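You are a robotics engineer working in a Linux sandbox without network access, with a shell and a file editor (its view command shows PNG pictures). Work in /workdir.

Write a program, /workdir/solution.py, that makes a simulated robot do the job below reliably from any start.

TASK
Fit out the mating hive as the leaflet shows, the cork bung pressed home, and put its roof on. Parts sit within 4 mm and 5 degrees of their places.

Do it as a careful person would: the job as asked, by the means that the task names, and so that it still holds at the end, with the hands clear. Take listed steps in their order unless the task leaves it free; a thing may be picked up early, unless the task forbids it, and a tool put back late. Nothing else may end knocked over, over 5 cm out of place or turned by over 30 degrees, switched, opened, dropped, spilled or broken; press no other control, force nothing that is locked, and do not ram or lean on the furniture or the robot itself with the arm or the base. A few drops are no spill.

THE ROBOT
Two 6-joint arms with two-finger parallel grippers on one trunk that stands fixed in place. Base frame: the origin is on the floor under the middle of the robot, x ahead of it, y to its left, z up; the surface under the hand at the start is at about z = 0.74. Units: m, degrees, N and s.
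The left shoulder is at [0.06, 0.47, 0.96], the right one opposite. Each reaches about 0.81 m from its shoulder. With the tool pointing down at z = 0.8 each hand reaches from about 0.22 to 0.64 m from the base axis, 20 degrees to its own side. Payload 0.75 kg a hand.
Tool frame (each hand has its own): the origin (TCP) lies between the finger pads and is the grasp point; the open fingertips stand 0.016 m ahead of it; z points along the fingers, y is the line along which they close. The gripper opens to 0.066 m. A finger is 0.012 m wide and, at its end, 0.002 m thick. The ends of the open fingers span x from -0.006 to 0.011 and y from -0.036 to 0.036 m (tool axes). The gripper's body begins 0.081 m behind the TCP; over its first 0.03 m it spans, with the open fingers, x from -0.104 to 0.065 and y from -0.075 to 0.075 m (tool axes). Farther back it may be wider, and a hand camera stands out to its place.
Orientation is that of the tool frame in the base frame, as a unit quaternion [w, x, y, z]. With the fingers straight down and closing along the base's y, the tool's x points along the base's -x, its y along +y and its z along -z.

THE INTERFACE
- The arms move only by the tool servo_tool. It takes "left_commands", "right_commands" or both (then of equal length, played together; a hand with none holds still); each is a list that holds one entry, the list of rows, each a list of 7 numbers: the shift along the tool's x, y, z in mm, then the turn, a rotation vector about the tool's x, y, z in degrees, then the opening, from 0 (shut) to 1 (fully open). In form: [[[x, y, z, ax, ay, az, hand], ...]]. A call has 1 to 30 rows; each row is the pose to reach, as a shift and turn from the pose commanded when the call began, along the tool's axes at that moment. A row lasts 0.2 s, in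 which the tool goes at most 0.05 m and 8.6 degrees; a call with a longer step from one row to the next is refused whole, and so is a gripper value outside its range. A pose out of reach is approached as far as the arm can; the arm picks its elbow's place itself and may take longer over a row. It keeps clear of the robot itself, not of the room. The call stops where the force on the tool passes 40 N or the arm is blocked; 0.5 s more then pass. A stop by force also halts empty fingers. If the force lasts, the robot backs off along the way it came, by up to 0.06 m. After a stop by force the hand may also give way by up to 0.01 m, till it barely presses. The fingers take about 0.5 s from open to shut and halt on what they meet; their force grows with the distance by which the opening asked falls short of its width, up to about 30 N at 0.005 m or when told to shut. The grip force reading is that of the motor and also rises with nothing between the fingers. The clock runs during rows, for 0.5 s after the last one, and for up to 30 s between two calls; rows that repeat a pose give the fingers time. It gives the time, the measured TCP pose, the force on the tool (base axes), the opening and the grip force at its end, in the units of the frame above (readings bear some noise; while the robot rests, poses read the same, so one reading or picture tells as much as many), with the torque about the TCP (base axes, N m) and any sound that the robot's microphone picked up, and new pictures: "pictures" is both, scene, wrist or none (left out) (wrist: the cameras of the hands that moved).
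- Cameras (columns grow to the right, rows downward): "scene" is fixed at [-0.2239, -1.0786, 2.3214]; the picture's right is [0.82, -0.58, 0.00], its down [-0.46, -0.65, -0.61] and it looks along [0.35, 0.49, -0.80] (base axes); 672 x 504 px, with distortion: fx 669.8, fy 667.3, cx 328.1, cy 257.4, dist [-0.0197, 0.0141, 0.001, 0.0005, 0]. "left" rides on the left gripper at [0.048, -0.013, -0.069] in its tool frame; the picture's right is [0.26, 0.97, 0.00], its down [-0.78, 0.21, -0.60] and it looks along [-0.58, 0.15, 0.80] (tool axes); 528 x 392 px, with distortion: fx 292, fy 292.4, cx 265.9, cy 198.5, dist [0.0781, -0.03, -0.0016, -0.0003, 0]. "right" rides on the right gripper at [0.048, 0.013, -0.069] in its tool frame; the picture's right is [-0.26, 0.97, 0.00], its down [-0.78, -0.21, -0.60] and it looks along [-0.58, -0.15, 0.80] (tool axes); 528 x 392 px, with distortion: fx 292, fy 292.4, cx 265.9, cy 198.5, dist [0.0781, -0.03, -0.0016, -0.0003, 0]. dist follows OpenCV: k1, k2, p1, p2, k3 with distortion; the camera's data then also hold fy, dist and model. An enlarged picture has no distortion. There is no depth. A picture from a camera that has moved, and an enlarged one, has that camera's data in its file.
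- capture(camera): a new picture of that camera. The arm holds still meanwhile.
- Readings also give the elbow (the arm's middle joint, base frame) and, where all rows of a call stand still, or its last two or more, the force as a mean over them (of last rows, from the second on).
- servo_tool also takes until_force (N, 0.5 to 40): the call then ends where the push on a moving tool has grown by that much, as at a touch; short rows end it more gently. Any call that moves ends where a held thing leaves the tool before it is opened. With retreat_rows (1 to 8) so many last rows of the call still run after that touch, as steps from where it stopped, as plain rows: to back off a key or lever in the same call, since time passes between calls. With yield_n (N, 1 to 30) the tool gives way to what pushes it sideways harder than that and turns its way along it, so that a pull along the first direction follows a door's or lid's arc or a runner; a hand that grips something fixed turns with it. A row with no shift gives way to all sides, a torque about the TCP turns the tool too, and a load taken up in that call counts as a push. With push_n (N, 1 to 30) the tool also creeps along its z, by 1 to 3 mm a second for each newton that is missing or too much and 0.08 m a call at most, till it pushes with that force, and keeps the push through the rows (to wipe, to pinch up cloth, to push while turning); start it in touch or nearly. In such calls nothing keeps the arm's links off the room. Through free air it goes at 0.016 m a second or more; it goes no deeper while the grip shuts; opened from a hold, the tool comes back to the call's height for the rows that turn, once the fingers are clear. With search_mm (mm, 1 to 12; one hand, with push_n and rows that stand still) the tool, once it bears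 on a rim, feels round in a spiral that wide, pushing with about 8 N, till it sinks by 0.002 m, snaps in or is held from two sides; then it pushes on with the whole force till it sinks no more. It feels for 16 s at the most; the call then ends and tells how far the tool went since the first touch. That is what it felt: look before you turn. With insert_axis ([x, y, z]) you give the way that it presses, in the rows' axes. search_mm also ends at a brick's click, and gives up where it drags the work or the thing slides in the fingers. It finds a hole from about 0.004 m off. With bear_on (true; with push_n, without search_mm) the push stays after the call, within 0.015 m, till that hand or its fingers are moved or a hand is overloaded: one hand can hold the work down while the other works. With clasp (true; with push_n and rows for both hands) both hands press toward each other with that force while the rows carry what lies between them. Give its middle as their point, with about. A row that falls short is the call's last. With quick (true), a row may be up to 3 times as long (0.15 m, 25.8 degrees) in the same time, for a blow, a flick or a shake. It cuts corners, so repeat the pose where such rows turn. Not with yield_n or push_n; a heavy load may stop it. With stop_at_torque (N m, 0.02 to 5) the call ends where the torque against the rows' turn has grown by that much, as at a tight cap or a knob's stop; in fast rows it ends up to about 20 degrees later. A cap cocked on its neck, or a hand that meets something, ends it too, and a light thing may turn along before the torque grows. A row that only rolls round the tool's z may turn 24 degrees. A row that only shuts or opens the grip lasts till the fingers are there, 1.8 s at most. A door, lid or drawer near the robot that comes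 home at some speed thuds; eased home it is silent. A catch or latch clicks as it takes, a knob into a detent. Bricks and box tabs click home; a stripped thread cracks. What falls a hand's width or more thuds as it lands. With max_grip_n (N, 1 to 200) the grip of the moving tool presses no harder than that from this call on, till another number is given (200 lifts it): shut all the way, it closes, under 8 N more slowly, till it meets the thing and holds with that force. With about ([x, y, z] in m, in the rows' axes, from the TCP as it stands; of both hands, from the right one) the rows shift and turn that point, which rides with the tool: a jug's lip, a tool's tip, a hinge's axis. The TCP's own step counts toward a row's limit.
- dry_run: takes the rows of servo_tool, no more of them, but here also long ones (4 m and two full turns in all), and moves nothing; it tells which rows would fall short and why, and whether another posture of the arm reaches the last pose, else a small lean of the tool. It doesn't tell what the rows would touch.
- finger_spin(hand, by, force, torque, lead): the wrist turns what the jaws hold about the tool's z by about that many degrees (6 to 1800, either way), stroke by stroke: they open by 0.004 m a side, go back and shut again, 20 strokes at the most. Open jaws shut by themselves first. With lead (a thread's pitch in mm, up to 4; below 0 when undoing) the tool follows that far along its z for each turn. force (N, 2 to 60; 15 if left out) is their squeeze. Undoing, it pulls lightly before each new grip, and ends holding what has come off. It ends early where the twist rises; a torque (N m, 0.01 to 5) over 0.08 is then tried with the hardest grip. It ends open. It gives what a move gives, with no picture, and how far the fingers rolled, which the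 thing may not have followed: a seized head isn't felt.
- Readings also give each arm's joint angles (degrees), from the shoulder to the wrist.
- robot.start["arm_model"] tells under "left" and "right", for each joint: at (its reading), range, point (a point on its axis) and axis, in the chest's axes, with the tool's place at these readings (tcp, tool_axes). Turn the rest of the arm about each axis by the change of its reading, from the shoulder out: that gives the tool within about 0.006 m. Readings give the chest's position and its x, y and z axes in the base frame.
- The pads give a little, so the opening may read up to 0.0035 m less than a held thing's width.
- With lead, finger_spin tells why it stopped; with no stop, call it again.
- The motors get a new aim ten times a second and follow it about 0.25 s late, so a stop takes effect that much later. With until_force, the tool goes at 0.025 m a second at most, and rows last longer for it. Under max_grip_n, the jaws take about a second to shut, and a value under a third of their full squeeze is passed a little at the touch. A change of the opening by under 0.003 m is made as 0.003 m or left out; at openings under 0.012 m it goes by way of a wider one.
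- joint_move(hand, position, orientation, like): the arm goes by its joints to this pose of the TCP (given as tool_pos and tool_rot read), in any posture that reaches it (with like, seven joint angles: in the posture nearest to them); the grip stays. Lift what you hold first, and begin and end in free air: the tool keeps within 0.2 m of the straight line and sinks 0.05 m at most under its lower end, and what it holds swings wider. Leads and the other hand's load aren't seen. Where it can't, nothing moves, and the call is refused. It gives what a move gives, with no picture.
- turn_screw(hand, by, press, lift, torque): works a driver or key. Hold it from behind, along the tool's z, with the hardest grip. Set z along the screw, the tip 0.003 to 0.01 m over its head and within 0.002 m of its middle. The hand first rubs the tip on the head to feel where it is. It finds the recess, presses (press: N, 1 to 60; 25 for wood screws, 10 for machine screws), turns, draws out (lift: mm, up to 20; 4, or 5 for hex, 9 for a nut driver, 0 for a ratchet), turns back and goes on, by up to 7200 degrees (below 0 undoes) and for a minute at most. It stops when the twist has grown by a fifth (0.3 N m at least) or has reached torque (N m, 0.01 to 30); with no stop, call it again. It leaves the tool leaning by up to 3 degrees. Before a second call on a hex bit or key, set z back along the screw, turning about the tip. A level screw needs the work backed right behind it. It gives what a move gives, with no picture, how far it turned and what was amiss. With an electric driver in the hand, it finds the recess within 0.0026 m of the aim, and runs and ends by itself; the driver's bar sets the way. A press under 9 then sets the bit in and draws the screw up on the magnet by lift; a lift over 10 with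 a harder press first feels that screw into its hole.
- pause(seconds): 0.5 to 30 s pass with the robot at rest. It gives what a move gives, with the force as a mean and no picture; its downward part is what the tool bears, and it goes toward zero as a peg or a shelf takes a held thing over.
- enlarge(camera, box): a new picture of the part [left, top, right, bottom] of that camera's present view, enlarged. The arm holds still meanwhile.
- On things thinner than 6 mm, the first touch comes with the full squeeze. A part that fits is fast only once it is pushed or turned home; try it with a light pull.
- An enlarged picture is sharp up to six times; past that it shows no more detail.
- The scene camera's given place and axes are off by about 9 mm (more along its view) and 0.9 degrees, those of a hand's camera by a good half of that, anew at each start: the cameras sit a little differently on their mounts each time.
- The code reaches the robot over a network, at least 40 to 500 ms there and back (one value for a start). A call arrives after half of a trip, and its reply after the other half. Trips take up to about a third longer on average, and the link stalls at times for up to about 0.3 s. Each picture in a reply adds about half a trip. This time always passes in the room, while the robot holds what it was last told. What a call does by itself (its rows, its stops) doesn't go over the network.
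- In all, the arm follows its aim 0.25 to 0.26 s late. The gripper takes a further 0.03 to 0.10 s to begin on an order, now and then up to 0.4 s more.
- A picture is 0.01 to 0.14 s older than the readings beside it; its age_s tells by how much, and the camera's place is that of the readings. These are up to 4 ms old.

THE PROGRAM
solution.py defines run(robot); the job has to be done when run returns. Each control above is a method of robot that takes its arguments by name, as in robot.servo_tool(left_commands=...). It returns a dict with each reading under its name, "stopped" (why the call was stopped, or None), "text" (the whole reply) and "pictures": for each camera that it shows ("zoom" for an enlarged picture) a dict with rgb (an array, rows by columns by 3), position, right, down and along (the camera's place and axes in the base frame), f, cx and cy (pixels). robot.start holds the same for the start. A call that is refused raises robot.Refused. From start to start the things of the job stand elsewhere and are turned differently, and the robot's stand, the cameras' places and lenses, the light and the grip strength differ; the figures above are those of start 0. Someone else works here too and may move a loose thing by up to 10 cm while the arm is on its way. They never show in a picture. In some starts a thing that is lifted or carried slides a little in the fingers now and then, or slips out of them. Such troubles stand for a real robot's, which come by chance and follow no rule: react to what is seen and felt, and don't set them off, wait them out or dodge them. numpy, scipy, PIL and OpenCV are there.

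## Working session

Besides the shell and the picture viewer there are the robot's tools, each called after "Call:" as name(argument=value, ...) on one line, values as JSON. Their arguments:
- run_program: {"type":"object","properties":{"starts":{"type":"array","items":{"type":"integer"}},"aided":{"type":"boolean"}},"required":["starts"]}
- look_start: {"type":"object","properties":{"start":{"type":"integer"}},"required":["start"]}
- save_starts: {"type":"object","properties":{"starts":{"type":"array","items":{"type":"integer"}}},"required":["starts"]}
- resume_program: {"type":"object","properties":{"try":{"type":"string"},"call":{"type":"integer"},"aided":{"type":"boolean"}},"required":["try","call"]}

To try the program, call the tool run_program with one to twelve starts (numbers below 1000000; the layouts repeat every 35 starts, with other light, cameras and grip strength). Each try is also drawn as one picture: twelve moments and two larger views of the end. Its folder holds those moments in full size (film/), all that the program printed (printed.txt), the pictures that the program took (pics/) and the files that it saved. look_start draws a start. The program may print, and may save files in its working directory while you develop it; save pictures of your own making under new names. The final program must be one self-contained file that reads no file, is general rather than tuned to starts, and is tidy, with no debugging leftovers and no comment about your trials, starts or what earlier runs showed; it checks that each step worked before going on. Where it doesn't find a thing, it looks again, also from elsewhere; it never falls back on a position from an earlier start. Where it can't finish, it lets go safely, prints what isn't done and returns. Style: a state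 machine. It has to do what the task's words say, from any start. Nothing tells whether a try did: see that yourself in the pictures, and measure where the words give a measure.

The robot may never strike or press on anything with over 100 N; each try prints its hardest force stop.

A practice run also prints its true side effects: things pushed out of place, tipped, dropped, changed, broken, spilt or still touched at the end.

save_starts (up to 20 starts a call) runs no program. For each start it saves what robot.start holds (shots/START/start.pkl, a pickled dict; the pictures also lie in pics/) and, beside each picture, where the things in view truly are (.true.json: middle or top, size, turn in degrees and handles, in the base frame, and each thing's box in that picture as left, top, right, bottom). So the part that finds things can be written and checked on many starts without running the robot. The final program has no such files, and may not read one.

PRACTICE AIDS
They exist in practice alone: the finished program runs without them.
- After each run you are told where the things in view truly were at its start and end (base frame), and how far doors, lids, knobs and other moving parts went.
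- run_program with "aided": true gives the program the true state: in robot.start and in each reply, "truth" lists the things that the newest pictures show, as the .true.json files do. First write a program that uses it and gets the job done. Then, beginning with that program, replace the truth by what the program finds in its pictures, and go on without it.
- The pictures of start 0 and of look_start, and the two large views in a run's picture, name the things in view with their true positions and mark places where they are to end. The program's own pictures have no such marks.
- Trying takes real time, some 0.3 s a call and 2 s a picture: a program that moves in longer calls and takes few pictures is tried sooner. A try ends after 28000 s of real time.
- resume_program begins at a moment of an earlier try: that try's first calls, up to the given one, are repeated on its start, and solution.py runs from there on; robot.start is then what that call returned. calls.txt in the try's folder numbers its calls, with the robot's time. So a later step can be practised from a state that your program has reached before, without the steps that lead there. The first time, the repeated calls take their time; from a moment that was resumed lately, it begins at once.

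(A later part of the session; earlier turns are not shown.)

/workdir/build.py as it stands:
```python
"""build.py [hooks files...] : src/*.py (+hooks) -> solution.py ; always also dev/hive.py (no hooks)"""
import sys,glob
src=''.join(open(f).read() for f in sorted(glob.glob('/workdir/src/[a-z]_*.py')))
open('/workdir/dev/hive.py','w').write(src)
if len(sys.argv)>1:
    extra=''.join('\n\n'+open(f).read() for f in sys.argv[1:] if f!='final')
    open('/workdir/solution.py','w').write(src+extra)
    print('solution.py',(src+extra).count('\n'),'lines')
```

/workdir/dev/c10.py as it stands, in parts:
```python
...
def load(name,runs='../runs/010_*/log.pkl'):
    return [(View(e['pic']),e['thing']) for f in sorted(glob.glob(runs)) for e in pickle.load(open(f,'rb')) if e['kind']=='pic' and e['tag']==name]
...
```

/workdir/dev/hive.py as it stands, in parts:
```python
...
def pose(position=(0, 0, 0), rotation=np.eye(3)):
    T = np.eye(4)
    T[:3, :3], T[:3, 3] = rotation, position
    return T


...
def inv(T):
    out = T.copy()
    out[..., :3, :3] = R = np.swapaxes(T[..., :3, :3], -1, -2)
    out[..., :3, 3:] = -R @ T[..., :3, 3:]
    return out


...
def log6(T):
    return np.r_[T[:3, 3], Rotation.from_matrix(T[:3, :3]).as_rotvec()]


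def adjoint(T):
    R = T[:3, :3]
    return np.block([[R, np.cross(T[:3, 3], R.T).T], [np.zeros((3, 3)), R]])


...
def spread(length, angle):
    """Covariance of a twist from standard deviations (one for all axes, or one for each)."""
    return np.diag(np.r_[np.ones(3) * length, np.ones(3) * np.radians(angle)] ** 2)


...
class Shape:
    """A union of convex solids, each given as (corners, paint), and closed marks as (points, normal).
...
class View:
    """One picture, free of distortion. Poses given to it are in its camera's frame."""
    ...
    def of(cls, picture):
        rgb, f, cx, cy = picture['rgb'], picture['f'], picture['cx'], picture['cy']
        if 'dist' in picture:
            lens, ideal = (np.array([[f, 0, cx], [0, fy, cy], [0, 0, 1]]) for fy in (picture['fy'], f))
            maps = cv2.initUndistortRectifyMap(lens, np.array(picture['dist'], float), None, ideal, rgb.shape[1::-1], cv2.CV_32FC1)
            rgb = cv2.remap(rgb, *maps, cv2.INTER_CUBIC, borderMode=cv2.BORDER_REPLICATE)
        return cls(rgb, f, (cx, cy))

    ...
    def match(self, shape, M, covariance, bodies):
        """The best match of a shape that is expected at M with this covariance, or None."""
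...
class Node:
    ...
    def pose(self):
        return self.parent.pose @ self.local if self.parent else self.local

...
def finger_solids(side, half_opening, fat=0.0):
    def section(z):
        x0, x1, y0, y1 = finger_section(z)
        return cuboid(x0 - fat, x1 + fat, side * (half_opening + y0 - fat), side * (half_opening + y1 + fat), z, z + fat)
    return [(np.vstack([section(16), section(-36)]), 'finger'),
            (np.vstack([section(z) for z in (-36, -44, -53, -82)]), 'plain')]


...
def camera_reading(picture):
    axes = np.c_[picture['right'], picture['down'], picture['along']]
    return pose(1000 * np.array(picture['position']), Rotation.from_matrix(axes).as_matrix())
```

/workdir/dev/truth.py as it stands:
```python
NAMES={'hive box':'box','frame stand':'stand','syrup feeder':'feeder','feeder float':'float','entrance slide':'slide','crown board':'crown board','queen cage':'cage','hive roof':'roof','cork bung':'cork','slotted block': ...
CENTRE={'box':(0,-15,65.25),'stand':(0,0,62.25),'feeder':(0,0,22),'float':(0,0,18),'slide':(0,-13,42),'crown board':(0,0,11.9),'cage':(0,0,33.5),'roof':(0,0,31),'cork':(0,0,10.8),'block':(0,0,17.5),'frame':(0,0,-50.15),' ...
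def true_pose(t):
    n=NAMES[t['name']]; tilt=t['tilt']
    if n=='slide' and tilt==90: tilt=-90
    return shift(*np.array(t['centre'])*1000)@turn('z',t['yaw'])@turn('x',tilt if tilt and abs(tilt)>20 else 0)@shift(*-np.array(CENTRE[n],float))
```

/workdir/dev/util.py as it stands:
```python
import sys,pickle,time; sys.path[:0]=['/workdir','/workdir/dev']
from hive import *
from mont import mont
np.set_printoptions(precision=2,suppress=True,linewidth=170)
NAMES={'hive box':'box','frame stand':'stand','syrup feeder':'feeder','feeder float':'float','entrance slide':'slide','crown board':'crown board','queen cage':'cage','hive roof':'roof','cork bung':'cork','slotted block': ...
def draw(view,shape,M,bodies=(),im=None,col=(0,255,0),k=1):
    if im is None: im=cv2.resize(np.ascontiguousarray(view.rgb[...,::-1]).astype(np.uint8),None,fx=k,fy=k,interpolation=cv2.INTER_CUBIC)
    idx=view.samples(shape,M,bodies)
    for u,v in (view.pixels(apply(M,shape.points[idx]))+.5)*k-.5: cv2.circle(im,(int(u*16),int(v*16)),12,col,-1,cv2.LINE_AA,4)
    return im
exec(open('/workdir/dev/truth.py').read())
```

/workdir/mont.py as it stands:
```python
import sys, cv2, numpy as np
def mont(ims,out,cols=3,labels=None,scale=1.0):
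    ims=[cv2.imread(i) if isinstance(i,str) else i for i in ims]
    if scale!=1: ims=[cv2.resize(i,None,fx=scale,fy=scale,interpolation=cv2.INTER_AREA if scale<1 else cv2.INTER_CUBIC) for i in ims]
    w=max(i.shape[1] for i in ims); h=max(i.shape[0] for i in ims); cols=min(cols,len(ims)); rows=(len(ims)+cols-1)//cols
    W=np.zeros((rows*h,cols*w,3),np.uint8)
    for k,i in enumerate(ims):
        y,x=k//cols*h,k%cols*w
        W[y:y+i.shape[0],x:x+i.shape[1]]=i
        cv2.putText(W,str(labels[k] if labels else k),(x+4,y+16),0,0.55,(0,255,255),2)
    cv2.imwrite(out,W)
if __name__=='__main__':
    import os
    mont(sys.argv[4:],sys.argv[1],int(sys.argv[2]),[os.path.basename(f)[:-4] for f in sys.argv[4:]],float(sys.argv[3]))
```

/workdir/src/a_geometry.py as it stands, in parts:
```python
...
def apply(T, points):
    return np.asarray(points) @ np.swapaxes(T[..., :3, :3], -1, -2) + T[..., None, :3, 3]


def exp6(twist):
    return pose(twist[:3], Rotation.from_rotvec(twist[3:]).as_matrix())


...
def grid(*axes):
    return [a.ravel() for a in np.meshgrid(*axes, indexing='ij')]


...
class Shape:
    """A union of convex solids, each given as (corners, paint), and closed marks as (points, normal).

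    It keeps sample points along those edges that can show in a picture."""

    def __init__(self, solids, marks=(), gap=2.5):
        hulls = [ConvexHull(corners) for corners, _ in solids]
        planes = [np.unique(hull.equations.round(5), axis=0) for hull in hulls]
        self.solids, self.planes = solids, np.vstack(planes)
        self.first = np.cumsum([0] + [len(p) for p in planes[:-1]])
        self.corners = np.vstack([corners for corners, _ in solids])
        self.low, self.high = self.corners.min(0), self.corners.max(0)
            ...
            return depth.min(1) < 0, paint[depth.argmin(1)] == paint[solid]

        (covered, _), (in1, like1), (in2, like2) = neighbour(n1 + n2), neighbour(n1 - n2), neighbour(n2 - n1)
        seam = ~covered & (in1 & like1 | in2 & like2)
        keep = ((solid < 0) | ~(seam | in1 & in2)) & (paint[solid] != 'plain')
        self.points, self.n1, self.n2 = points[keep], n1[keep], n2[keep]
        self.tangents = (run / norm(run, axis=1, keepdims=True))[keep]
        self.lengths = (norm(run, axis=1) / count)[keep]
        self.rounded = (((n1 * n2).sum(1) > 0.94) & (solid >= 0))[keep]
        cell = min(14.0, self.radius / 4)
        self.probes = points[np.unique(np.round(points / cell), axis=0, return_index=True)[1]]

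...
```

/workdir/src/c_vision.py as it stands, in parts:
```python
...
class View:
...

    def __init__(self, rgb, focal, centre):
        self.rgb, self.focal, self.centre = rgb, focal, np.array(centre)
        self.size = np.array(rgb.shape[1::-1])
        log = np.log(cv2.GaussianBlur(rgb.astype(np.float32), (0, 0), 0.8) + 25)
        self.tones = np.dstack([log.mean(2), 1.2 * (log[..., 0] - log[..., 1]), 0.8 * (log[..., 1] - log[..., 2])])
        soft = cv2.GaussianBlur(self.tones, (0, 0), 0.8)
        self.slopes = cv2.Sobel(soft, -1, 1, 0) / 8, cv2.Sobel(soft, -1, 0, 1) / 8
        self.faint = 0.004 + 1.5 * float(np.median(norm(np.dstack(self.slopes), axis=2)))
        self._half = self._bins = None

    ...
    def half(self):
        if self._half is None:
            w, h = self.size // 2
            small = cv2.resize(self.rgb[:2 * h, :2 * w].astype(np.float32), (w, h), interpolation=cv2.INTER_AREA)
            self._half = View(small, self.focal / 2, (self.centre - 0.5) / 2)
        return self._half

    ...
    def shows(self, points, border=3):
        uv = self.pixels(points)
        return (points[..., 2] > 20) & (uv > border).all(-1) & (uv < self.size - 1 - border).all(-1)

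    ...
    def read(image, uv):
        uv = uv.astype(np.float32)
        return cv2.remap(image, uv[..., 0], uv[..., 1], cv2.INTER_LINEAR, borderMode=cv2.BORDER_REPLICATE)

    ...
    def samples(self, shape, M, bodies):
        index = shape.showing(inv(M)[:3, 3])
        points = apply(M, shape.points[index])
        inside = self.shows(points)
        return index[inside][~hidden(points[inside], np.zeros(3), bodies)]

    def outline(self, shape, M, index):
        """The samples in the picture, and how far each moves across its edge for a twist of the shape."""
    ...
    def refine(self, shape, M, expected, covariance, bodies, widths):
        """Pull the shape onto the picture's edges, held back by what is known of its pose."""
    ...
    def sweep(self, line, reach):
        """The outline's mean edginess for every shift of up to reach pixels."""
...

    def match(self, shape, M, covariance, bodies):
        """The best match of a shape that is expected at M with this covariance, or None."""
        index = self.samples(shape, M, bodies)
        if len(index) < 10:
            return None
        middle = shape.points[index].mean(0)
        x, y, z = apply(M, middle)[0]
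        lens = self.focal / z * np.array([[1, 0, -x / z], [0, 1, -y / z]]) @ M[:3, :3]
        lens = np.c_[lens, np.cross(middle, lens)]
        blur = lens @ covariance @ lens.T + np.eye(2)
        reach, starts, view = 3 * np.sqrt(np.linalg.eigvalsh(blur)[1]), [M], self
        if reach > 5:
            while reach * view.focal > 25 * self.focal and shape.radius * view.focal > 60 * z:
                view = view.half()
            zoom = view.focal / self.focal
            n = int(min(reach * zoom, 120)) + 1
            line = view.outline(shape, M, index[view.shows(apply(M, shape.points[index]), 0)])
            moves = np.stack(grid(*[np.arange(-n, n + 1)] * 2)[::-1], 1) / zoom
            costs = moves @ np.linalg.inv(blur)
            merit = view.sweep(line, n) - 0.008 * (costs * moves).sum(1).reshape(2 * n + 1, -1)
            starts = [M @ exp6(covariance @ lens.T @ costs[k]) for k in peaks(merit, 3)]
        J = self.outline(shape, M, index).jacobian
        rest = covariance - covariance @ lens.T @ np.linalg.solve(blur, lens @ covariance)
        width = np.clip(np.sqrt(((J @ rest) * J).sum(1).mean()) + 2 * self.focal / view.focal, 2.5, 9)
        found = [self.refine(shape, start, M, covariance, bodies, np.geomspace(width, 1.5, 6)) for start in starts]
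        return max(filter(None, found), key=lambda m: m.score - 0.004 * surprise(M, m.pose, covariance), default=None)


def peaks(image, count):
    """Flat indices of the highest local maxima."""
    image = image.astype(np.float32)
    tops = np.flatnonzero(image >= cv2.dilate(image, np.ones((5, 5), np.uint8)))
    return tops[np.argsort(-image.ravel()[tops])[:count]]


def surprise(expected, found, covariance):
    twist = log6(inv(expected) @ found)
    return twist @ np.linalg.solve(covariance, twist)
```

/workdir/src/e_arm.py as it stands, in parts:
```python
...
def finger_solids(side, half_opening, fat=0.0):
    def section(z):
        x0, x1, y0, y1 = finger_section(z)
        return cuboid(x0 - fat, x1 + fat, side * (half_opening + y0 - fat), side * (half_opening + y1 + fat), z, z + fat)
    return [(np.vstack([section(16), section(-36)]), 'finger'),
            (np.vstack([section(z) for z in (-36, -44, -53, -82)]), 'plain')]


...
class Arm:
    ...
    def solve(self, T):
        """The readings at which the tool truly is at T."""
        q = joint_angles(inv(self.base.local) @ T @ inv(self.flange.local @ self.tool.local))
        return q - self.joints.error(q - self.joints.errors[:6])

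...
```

View /workdir/pics/a.png

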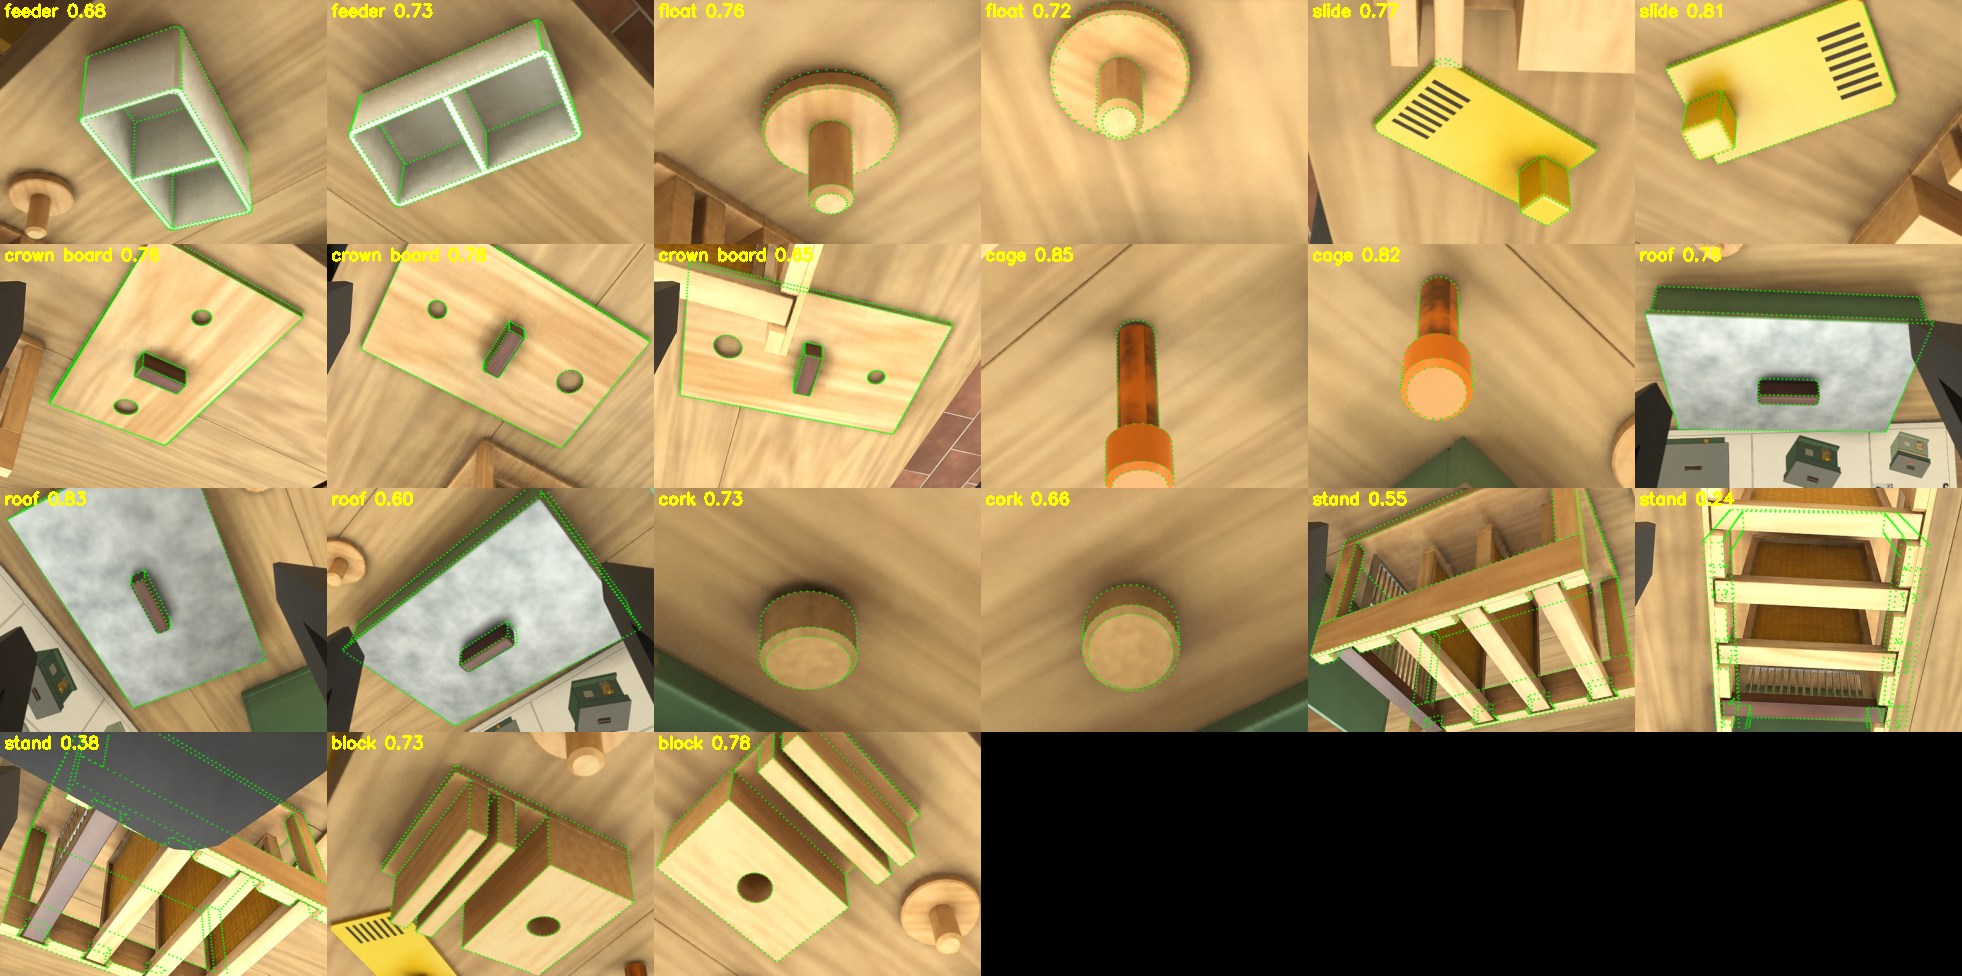

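```bash
cd /workdir && python3 - <<'E'
import sys; sys.path.insert(0,'/workdir/dev')
from util import *
S=Shape(finger_solids(-1,33)+finger_solids(1,33),gap=1.0)
ims=[];lab=[]
for s in range(20):
    st=pickle.load(open(f'/workdir/shots/{s}/start.pkl','rb'))
    out=[]
    for side in('left','right'):
        p=st['pictures'][side]; v=View.of(p); w,x,y,z=st[side+'_tool_rot']
        T=pose(1000*np.array(st[side+'_tool_pos']),Rotation.from_quat([x,y,z,w]).as_matrix()); M=inv(camera_reading(p))@T
        A=adjoint(inv(M)); cov=A@spread(3.5,.4)@A.T
        m=v.match(S,M,cov,[]); d=log6(M@inv(m.pose)); post=np.linalg.inv(np.linalg.inv(cov)+m.information)
        out.append('%.2f %s sd %s'%(m.score,np.r_[d[:3],np.degrees(d[3:])].round(1),np.sqrt(np.diag(post))[:3].round(2)))
        if s<3: ims.append(draw(v,S,m.pose)); lab.append('%d %.2f'%(s,m.score))
    print(s,*out)
mont(ims,'/workdir/pics/a.png',3,lab,1.2)
E
```

```text
0 0.34 [ 1.3  2.1  0.8 -0.  -0.2  1.2] sd [0.12 0.11 0.23] 0.38 [-1.4  4.4  1.6 -0.2  0.  -0.1] sd [0.12 0.11 0.25]
1 0.55 [ 0.3  0.2  1.  -0.3  0.2 -0.4] sd [0.1  0.09 0.21] 0.55 [ 0.4 -1.   1.4  0.2 -0.3 -0.2] sd [0.09 0.09 0.2 ]
2 0.47 [-0.5 -4.8 -1.5 -0.  -0.1  0.7] sd [0.13 0.13 0.23] 0.51 [ 2.5 -0.4 -0.5 -0.1 -0.3 -0.1] sd [0.1  0.1  0.21]
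3 0.52 [-2.7  1.5  2.9 -0.1 -0.2 -0.6] sd [0.1  0.09 0.21] 0.53 [-0.9  4.9 -1.3  0.1 -0.1 -0.1] sd [0.09 0.09 0.21]
4 0.63 [ 2.  -8.7  3.9  0.2  0.   0.2] sd [0.1 0.1 0.2] 0.54 [ 0.3  1.5 -3.3  0.1 -0.2  0.3] sd [0.1  0.09 0.22]
5 0.52 [-0.1  4.2  0.9 -0.1  0.1 -0. ] sd [0.09 0.09 0.19] 0.53 [-0.5 -0.4  0.5 -0.2 -0.2  0.2] sd [0.1  0.11 0.21]
6 0.53 [-2.7  4.9 -3.   0.   0.1 -0.1] sd [0.09 0.09 0.18] 0.53 [ 0.4 -4.6  4.1 -0.  -0.2  0.5] sd [0.1 0.1 0.2]
7 0.47 [ 1.9 -6.5 -4.1  0.1 -0.2  0.6] sd [0.13 0.13 0.22] 0.29 [-6.3 -0.9  1.3 -0.1 -0.2  0.2] sd [0.15 0.14 0.25]
8 0.56 [-3.6  3.4  3.7  0.  -0.3  0. ] sd [0.09 0.09 0.19] 0.56 [ 4.2  0.7 -4.1  0.1 -0.   0.2] sd [0.11 0.09 0.23]
9 0.31 [-2.9  1.7  3.2  0.1 -0.  -0.2] sd [0.13 0.14 0.28] 0.53 [ 1.1  1.5  5.  -0.3 -0.3  0.3] sd [0.09 0.1  0.21]
10 0.48 [-1.5  1.1  3.8  0.1 -0.2  0.4] sd [0.09 0.1  0.19] 0.42 [-2.7  3.5  1.5  0.2  0.1 -0.2] sd [0.11 0.11 0.26]
11 0.41 [-6.   2.9  2.9  0.3  0.  -0.9] sd [0.13 0.13 0.23] 0.51 [-4.2 -0.  -1.3 -0.2 -0.1  0.3] sd [0.1  0.09 0.2 ]
12 0.36 [ -2.  -10.2   0.6   0.   -0.    0.1] sd [0.12 0.13 0.25] 0.52 [ 3.1  1.9  0.5 -0.1  0.   0.2] sd [0.1  0.09 0.22]
13 0.50 [ 5.1 -1.  -5.5 -0.3 -0.1  0.2] sd [0.1  0.11 0.26] 0.44 [ 0.5  1.5  0.5 -0.1  0.1 -0.9] sd [0.1 0.1 0.2]
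14 0.57 [ 1.5  1.9  4.4 -0.   0.1  0.2] sd [0.09 0.1  0.16] 0.40 [-3.2  0.8  0.6 -0.1  0.2 -0.8] sd [0.12 0.12 0.25]
15 0.54 [ 5.7 -1.4  2.  -0.3  0.3 -0.5] sd [0.09 0.11 0.2 ] 0.39 [ 0.1 -2.7  2.   0.  -0.1 -0.4] sd [0.12 0.11 0.23]
16 0.55 [ 4.6 -4.   1.9 -0.3  0.3  0.1] sd [0.1  0.11 0.22] 0.41 [ 0.5  1.3  1.4 -0.1  0.1 -0.4] sd [0.12 0.11 0.26]
17 0.59 [-1.6 -0.7  1.6  0.   0.1  0.5] sd [0.09 0.09 0.22] 0.51 [ 2.7 -1.8  2.4 -0.2  0.6 -0.4] sd [0.11 0.11 0.25]
18 0.32 [ 1.5  5.3 -0.6 -0.  -0.3  0.9] sd [0.18 0.16 0.24] 0.54 [ 1.   4.2  4.7 -0.2 -0.1 -0.2] sd [0.09 0.09 0.21]
19 0.56 [ 2.  -1.5 -2.8 -0.   0.4 -0.4] sd [0.1  0.1  0.21] 0.42 [-6.   0.1  2.9 -0.1  0.1 -0.6] sd [0.14 0.14 0.29]
```

View /workdir/pics/a.png

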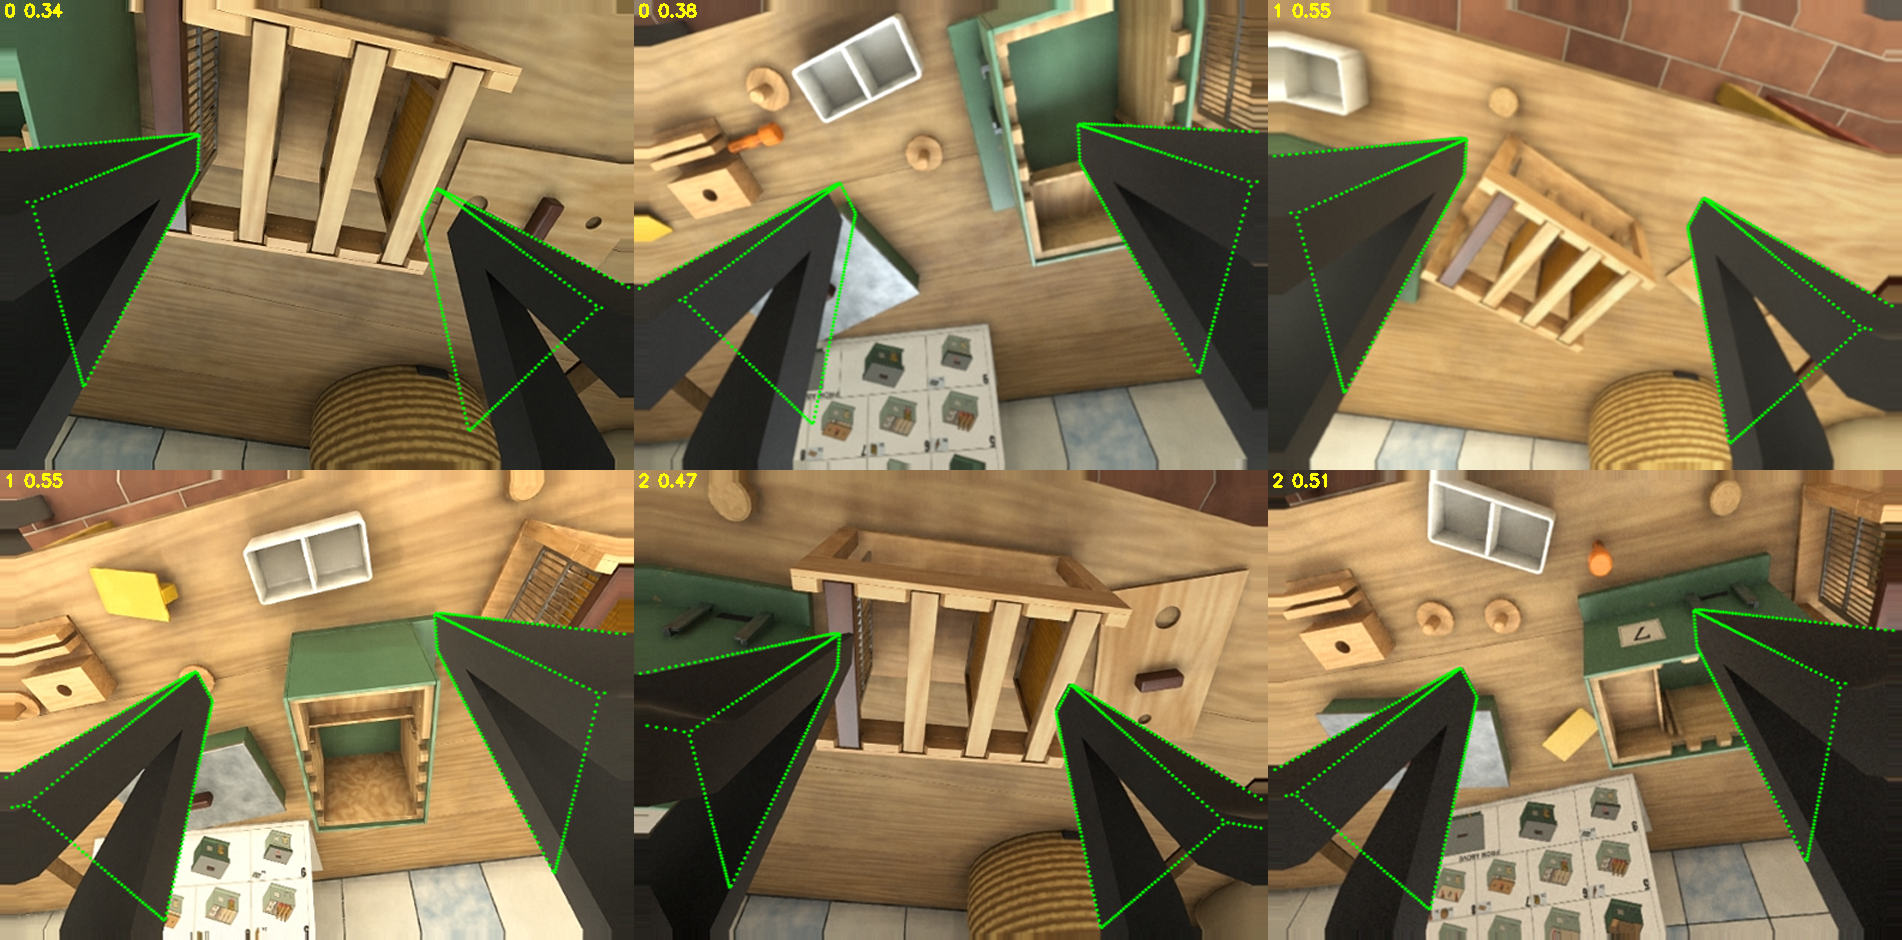

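```bash
cd /workdir && python3 - <<'E'
import re
p='src/c_vision.py'; s=open(p).read()
a=s.index("    def match(self, shape, M, covariance, bodies):"); b=s.index("def peaks(")
s=s[:a]+'''    def match(self, shape, M, covariance, bodies):
        """The best match of a shape that is expected at M with this covariance, or None.

        Shifts across the picture are swept; the two widest of the other directions are sampled."""
        index = self.samples(shape, M, bodies)
        if len(index) < 10:
            return None
        middle = shape.points[index].mean(0)
        x, y, z = apply(M, middle)[0]
        lens = self.focal / z * np.array([[1, 0, -x / z], [0, 1, -y / z]]) @ M[:3, :3]
        lens = np.c_[lens, np.cross(middle, lens)]
        blur = lens @ covariance @ lens.T + np.eye(2)
        root = square_root(covariance - covariance @ lens.T @ np.linalg.solve(blur, lens @ covariance))
        _, sizes, modes = np.linalg.svd(self.outline(shape, M, index).jacobian @ root / np.sqrt(len(index)), False)
        reach, view, coarse = 3 * np.sqrt(np.linalg.eigvalsh(blur)[1]), self, 1
        while max(reach, 5 * sizes[0]) > 25 * coarse and shape.radius * view.focal > 60 * z:
            view, coarse = view.half(), 2 * coarse
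        n = int(min(reach / coarse, 120)) + 1
        moves = coarse * np.stack(grid(*[np.arange(-n, n + 1)] * 2)[::-1], 1)
        costs, starts = moves @ np.linalg.inv(blur), []
        counts = np.minimum(sizes[:2] / coarse * 1.2, (7, 3)).astype(int)
        for draw in np.stack(grid(*[np.arange(-c, c + 1) * 2.6 / (c + 0.5) for c in counts]), 1):
            trial = M @ exp6(root @ modes[:2].T @ draw)
            inside = index[view.shows(apply(trial, shape.points[index]), 0)]
            if 2 * len(inside) > len(index):
                merit = view.sweep(view.outline(shape, trial, inside), n)
                merit = merit - 0.005 * ((costs * moves).sum(1).reshape(merit.shape) + draw @ draw)
                starts += [(merit.flat[k], trial @ exp6(covariance @ lens.T @ costs[k])) for k in peaks(merit, 2)]
        starts.sort(key=lambda start: -start[0])
        widths = np.geomspace(np.clip(min(sizes[0], max(sizes[2], coarse)) + 1.5 * coarse, 2.5, 9), 1.5, 6)
        found = [self.refine(shape, start, M, covariance, bodies, widths) for _, start in starts[:4]]
        return max(filter(None, found), key=lambda m: m.score - 0.004 * surprise(M, m.pose, covariance), default=None)


def square_root(covariance):
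    values, vectors = np.linalg.eigh(covariance)
    return vectors * np.sqrt(np.maximum(values, 0))


'''+s[b:]
s=s.replace('''    def __init__(self, rgb, focal, centre):
        self.rgb, self.focal, self.centre = rgb, focal, np.array(centre)''','''    def __init__(self, rgb, focal, centre):
        self.rgb, self.focal, self.centre = rgb, focal, np.array(centre)''')
open(p,'w').write(s)
p='src/a_geometry.py'; s=open(p).read()
s=s.replace("self.rounded = (((n1 * n2).sum(1) > 0.94) & (solid >= 0))[keep]","self.rounded = (((n1 * n2).sum(1) > 0.94) & (solid >= 0) | (paint[solid] == 'black'))[keep]")
s=s.replace('''    It keeps sample points along those edges that can show in a picture."""''','''    It keeps sample points along those edges that can show in a picture. A 'plain' solid shows none,
    a 'black' one only its outline."""''')
open(p,'w').write(s)
p='src/e_arm.py'; s=open(p).read()
s=s.replace("section(-36)]), 'finger')","section(-36)]), 'black')")
open(p,'w').write(s)
E
python3 build.py; cat > dev/t_fingers.py <<'E'
from util import *
S=Shape(finger_solids(-1,33)+finger_solids(1,33),gap=1.0)
ims=[];lab=[];D=[]
for s in range(20):
    st=pickle.load(open(f'/workdir/shots/{s}/start.pkl','rb'))
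    out=[]
    for side in('left','right'):
        p=st['pictures'][side]; v=View.of(p); w,x,y,z=st[side+'_tool_rot']
        T=pose(1000*np.array(st[side+'_tool_pos']),Rotation.from_quat([x,y,z,w]).as_matrix()); M=inv(camera_reading(p))@T
        A=adjoint(inv(M)); cov=A@spread(3.5,.4)@A.T
        t=time.time();m=v.match(S,M,cov,[]); d=log6(M@inv(m.pose)); D.append(np.r_[d[:3],np.degrees(d[3:])])
        out.append('%.2f %s %.2fs'%(m.score,D[-1].round(1),time.time()-t))
        if m.score<.7: ims.append(draw(v,S,m.pose)); lab.append('%d %.2f'%(s,m.score))
    print(s,*out)
print(np.mean(D,0),np.std(D,0))
if ims: mont(ims[:6],'/workdir/pics/a.png',3,lab,1.)
E
cd dev && python3 t_fingers.py
```

```text
0 0.79 [-2.5 -2.4 12.1 -0.2  0.   0. ] 0.07s 0.74 [ 0.6  2.   7.6 -0.2 -0.1  0.4] 0.07s
1 0.83 [ 0.4  0.3  0.9 -0.2  0.2 -0.4] 0.06s 0.81 [ 0.4 -1.   1.4  0.2 -0.3 -0.2] 0.07s
2 0.80 [-3.  -3.3 -7.8  0.2  0.2  0.1] 0.06s 0.73 [ 2.4 -0.4 -0.4 -0.  -0.2 -0.1] 0.07s
3 0.76 [-2.8  1.6  2.9 -0.1 -0.1 -0.5] 0.10s 0.75 [-0.8  4.9 -1.3  0.1 -0.1 -0.1] 0.10s
4 0.81 [ 1.8 -8.8  3.9  0.1  0.1  0.2] 0.09s 0.79 [ 0.2  1.5 -3.3  0.1 -0.2  0.3] 0.09s
5 0.76 [-0.1  4.2  0.9 -0.1  0.1 -0. ] 0.09s 0.77 [-0.7 -0.3  0.6 -0.2 -0.2  0.2] 0.09s
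6 0.80 [-2.7  4.9 -2.9  0.   0.1 -0.2] 0.08s 0.78 [ 0.4 -4.5  4.1  0.  -0.2  0.5] 0.08s
7 0.81 [ -0.3  -5.1 -12.1  -0.2  -0.1  -0.3] 0.10s 0.57 [ 0.9 -0.8  6.9  0.2  0.3 -0.7] 0.10s
8 0.81 [-3.6  3.4  3.8  0.  -0.3  0. ] 0.10s 0.78 [ 4.2  0.6 -4.1  0.  -0.   0.2] 0.09s
9 0.56 [ 3.4  2.2  7.8 -0.1 -0.1  0.9] 0.09s 0.79 [ 1.   1.6  5.  -0.2 -0.3  0.3] 0.09s
10 0.79 [-4.4  3.1 -3.3  0.2  0.3 -0.2] 0.09s 0.83 [-1.1  1.5  6.2  0.1 -0.   0.2] 0.09s
11 0.76 [-3.2  0.6 10.3 -0.1 -0.  -0.1] 0.09s 0.80 [-4.2 -0.  -1.3 -0.2 -0.1  0.3] 0.10s
12 0.74 [  1.3  -7.8 -10.1  -0.1  -0.2   0.5] 0.09s 0.79 [ 3.1  1.9  0.4 -0.1  0.   0.1] 0.07s
13 0.86 [  2.4   1.1 -13.   -0.1   0.3  -0.6] 0.09s 0.83 [ 2.1 -0.4  5.  -0.2 -0.  -0.4] 0.09s
14 0.82 [ 1.4  1.9  4.5 -0.   0.1  0.2] 0.09s 0.78 [-0.6 -1.9  7.4 -0.2 -0.  -0.1] 0.10s
15 0.77 [ 5.8 -1.3  2.  -0.2  0.3 -0.5] 0.10s 0.76 [ 1.  -3.7  4.8  0.  -0.1 -0.1] 0.10s
16 0.84 [ 4.7 -3.9  2.  -0.2  0.2  0.1] 0.09s 0.79 [ 2.  -0.5  5.9 -0.2  0.   0. ] 0.09s
17 0.85 [-1.7 -0.6  1.6  0.   0.2  0.5] 0.10s 0.82 [ 5.9 -0.1 -3.9 -0.1  0.   0.4] 0.10s
18 0.54 [-0.6  1.8  8.1  0.1 -0.2  0.6] 0.10s 0.83 [ 1.   4.2  4.8 -0.1 -0.1 -0.2] 0.10s
19 0.84 [ 2.1 -1.5 -2.7 -0.   0.3 -0.4] 0.10s 0.83 [-4.3 -2.1  7.6 -0.3  0.1 -0.1] 0.10s
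[ 0.3  -0.18  1.56 -0.06 -0.01  0.02] [2.64 3.07 5.72 0.14 0.18 0.35]
```

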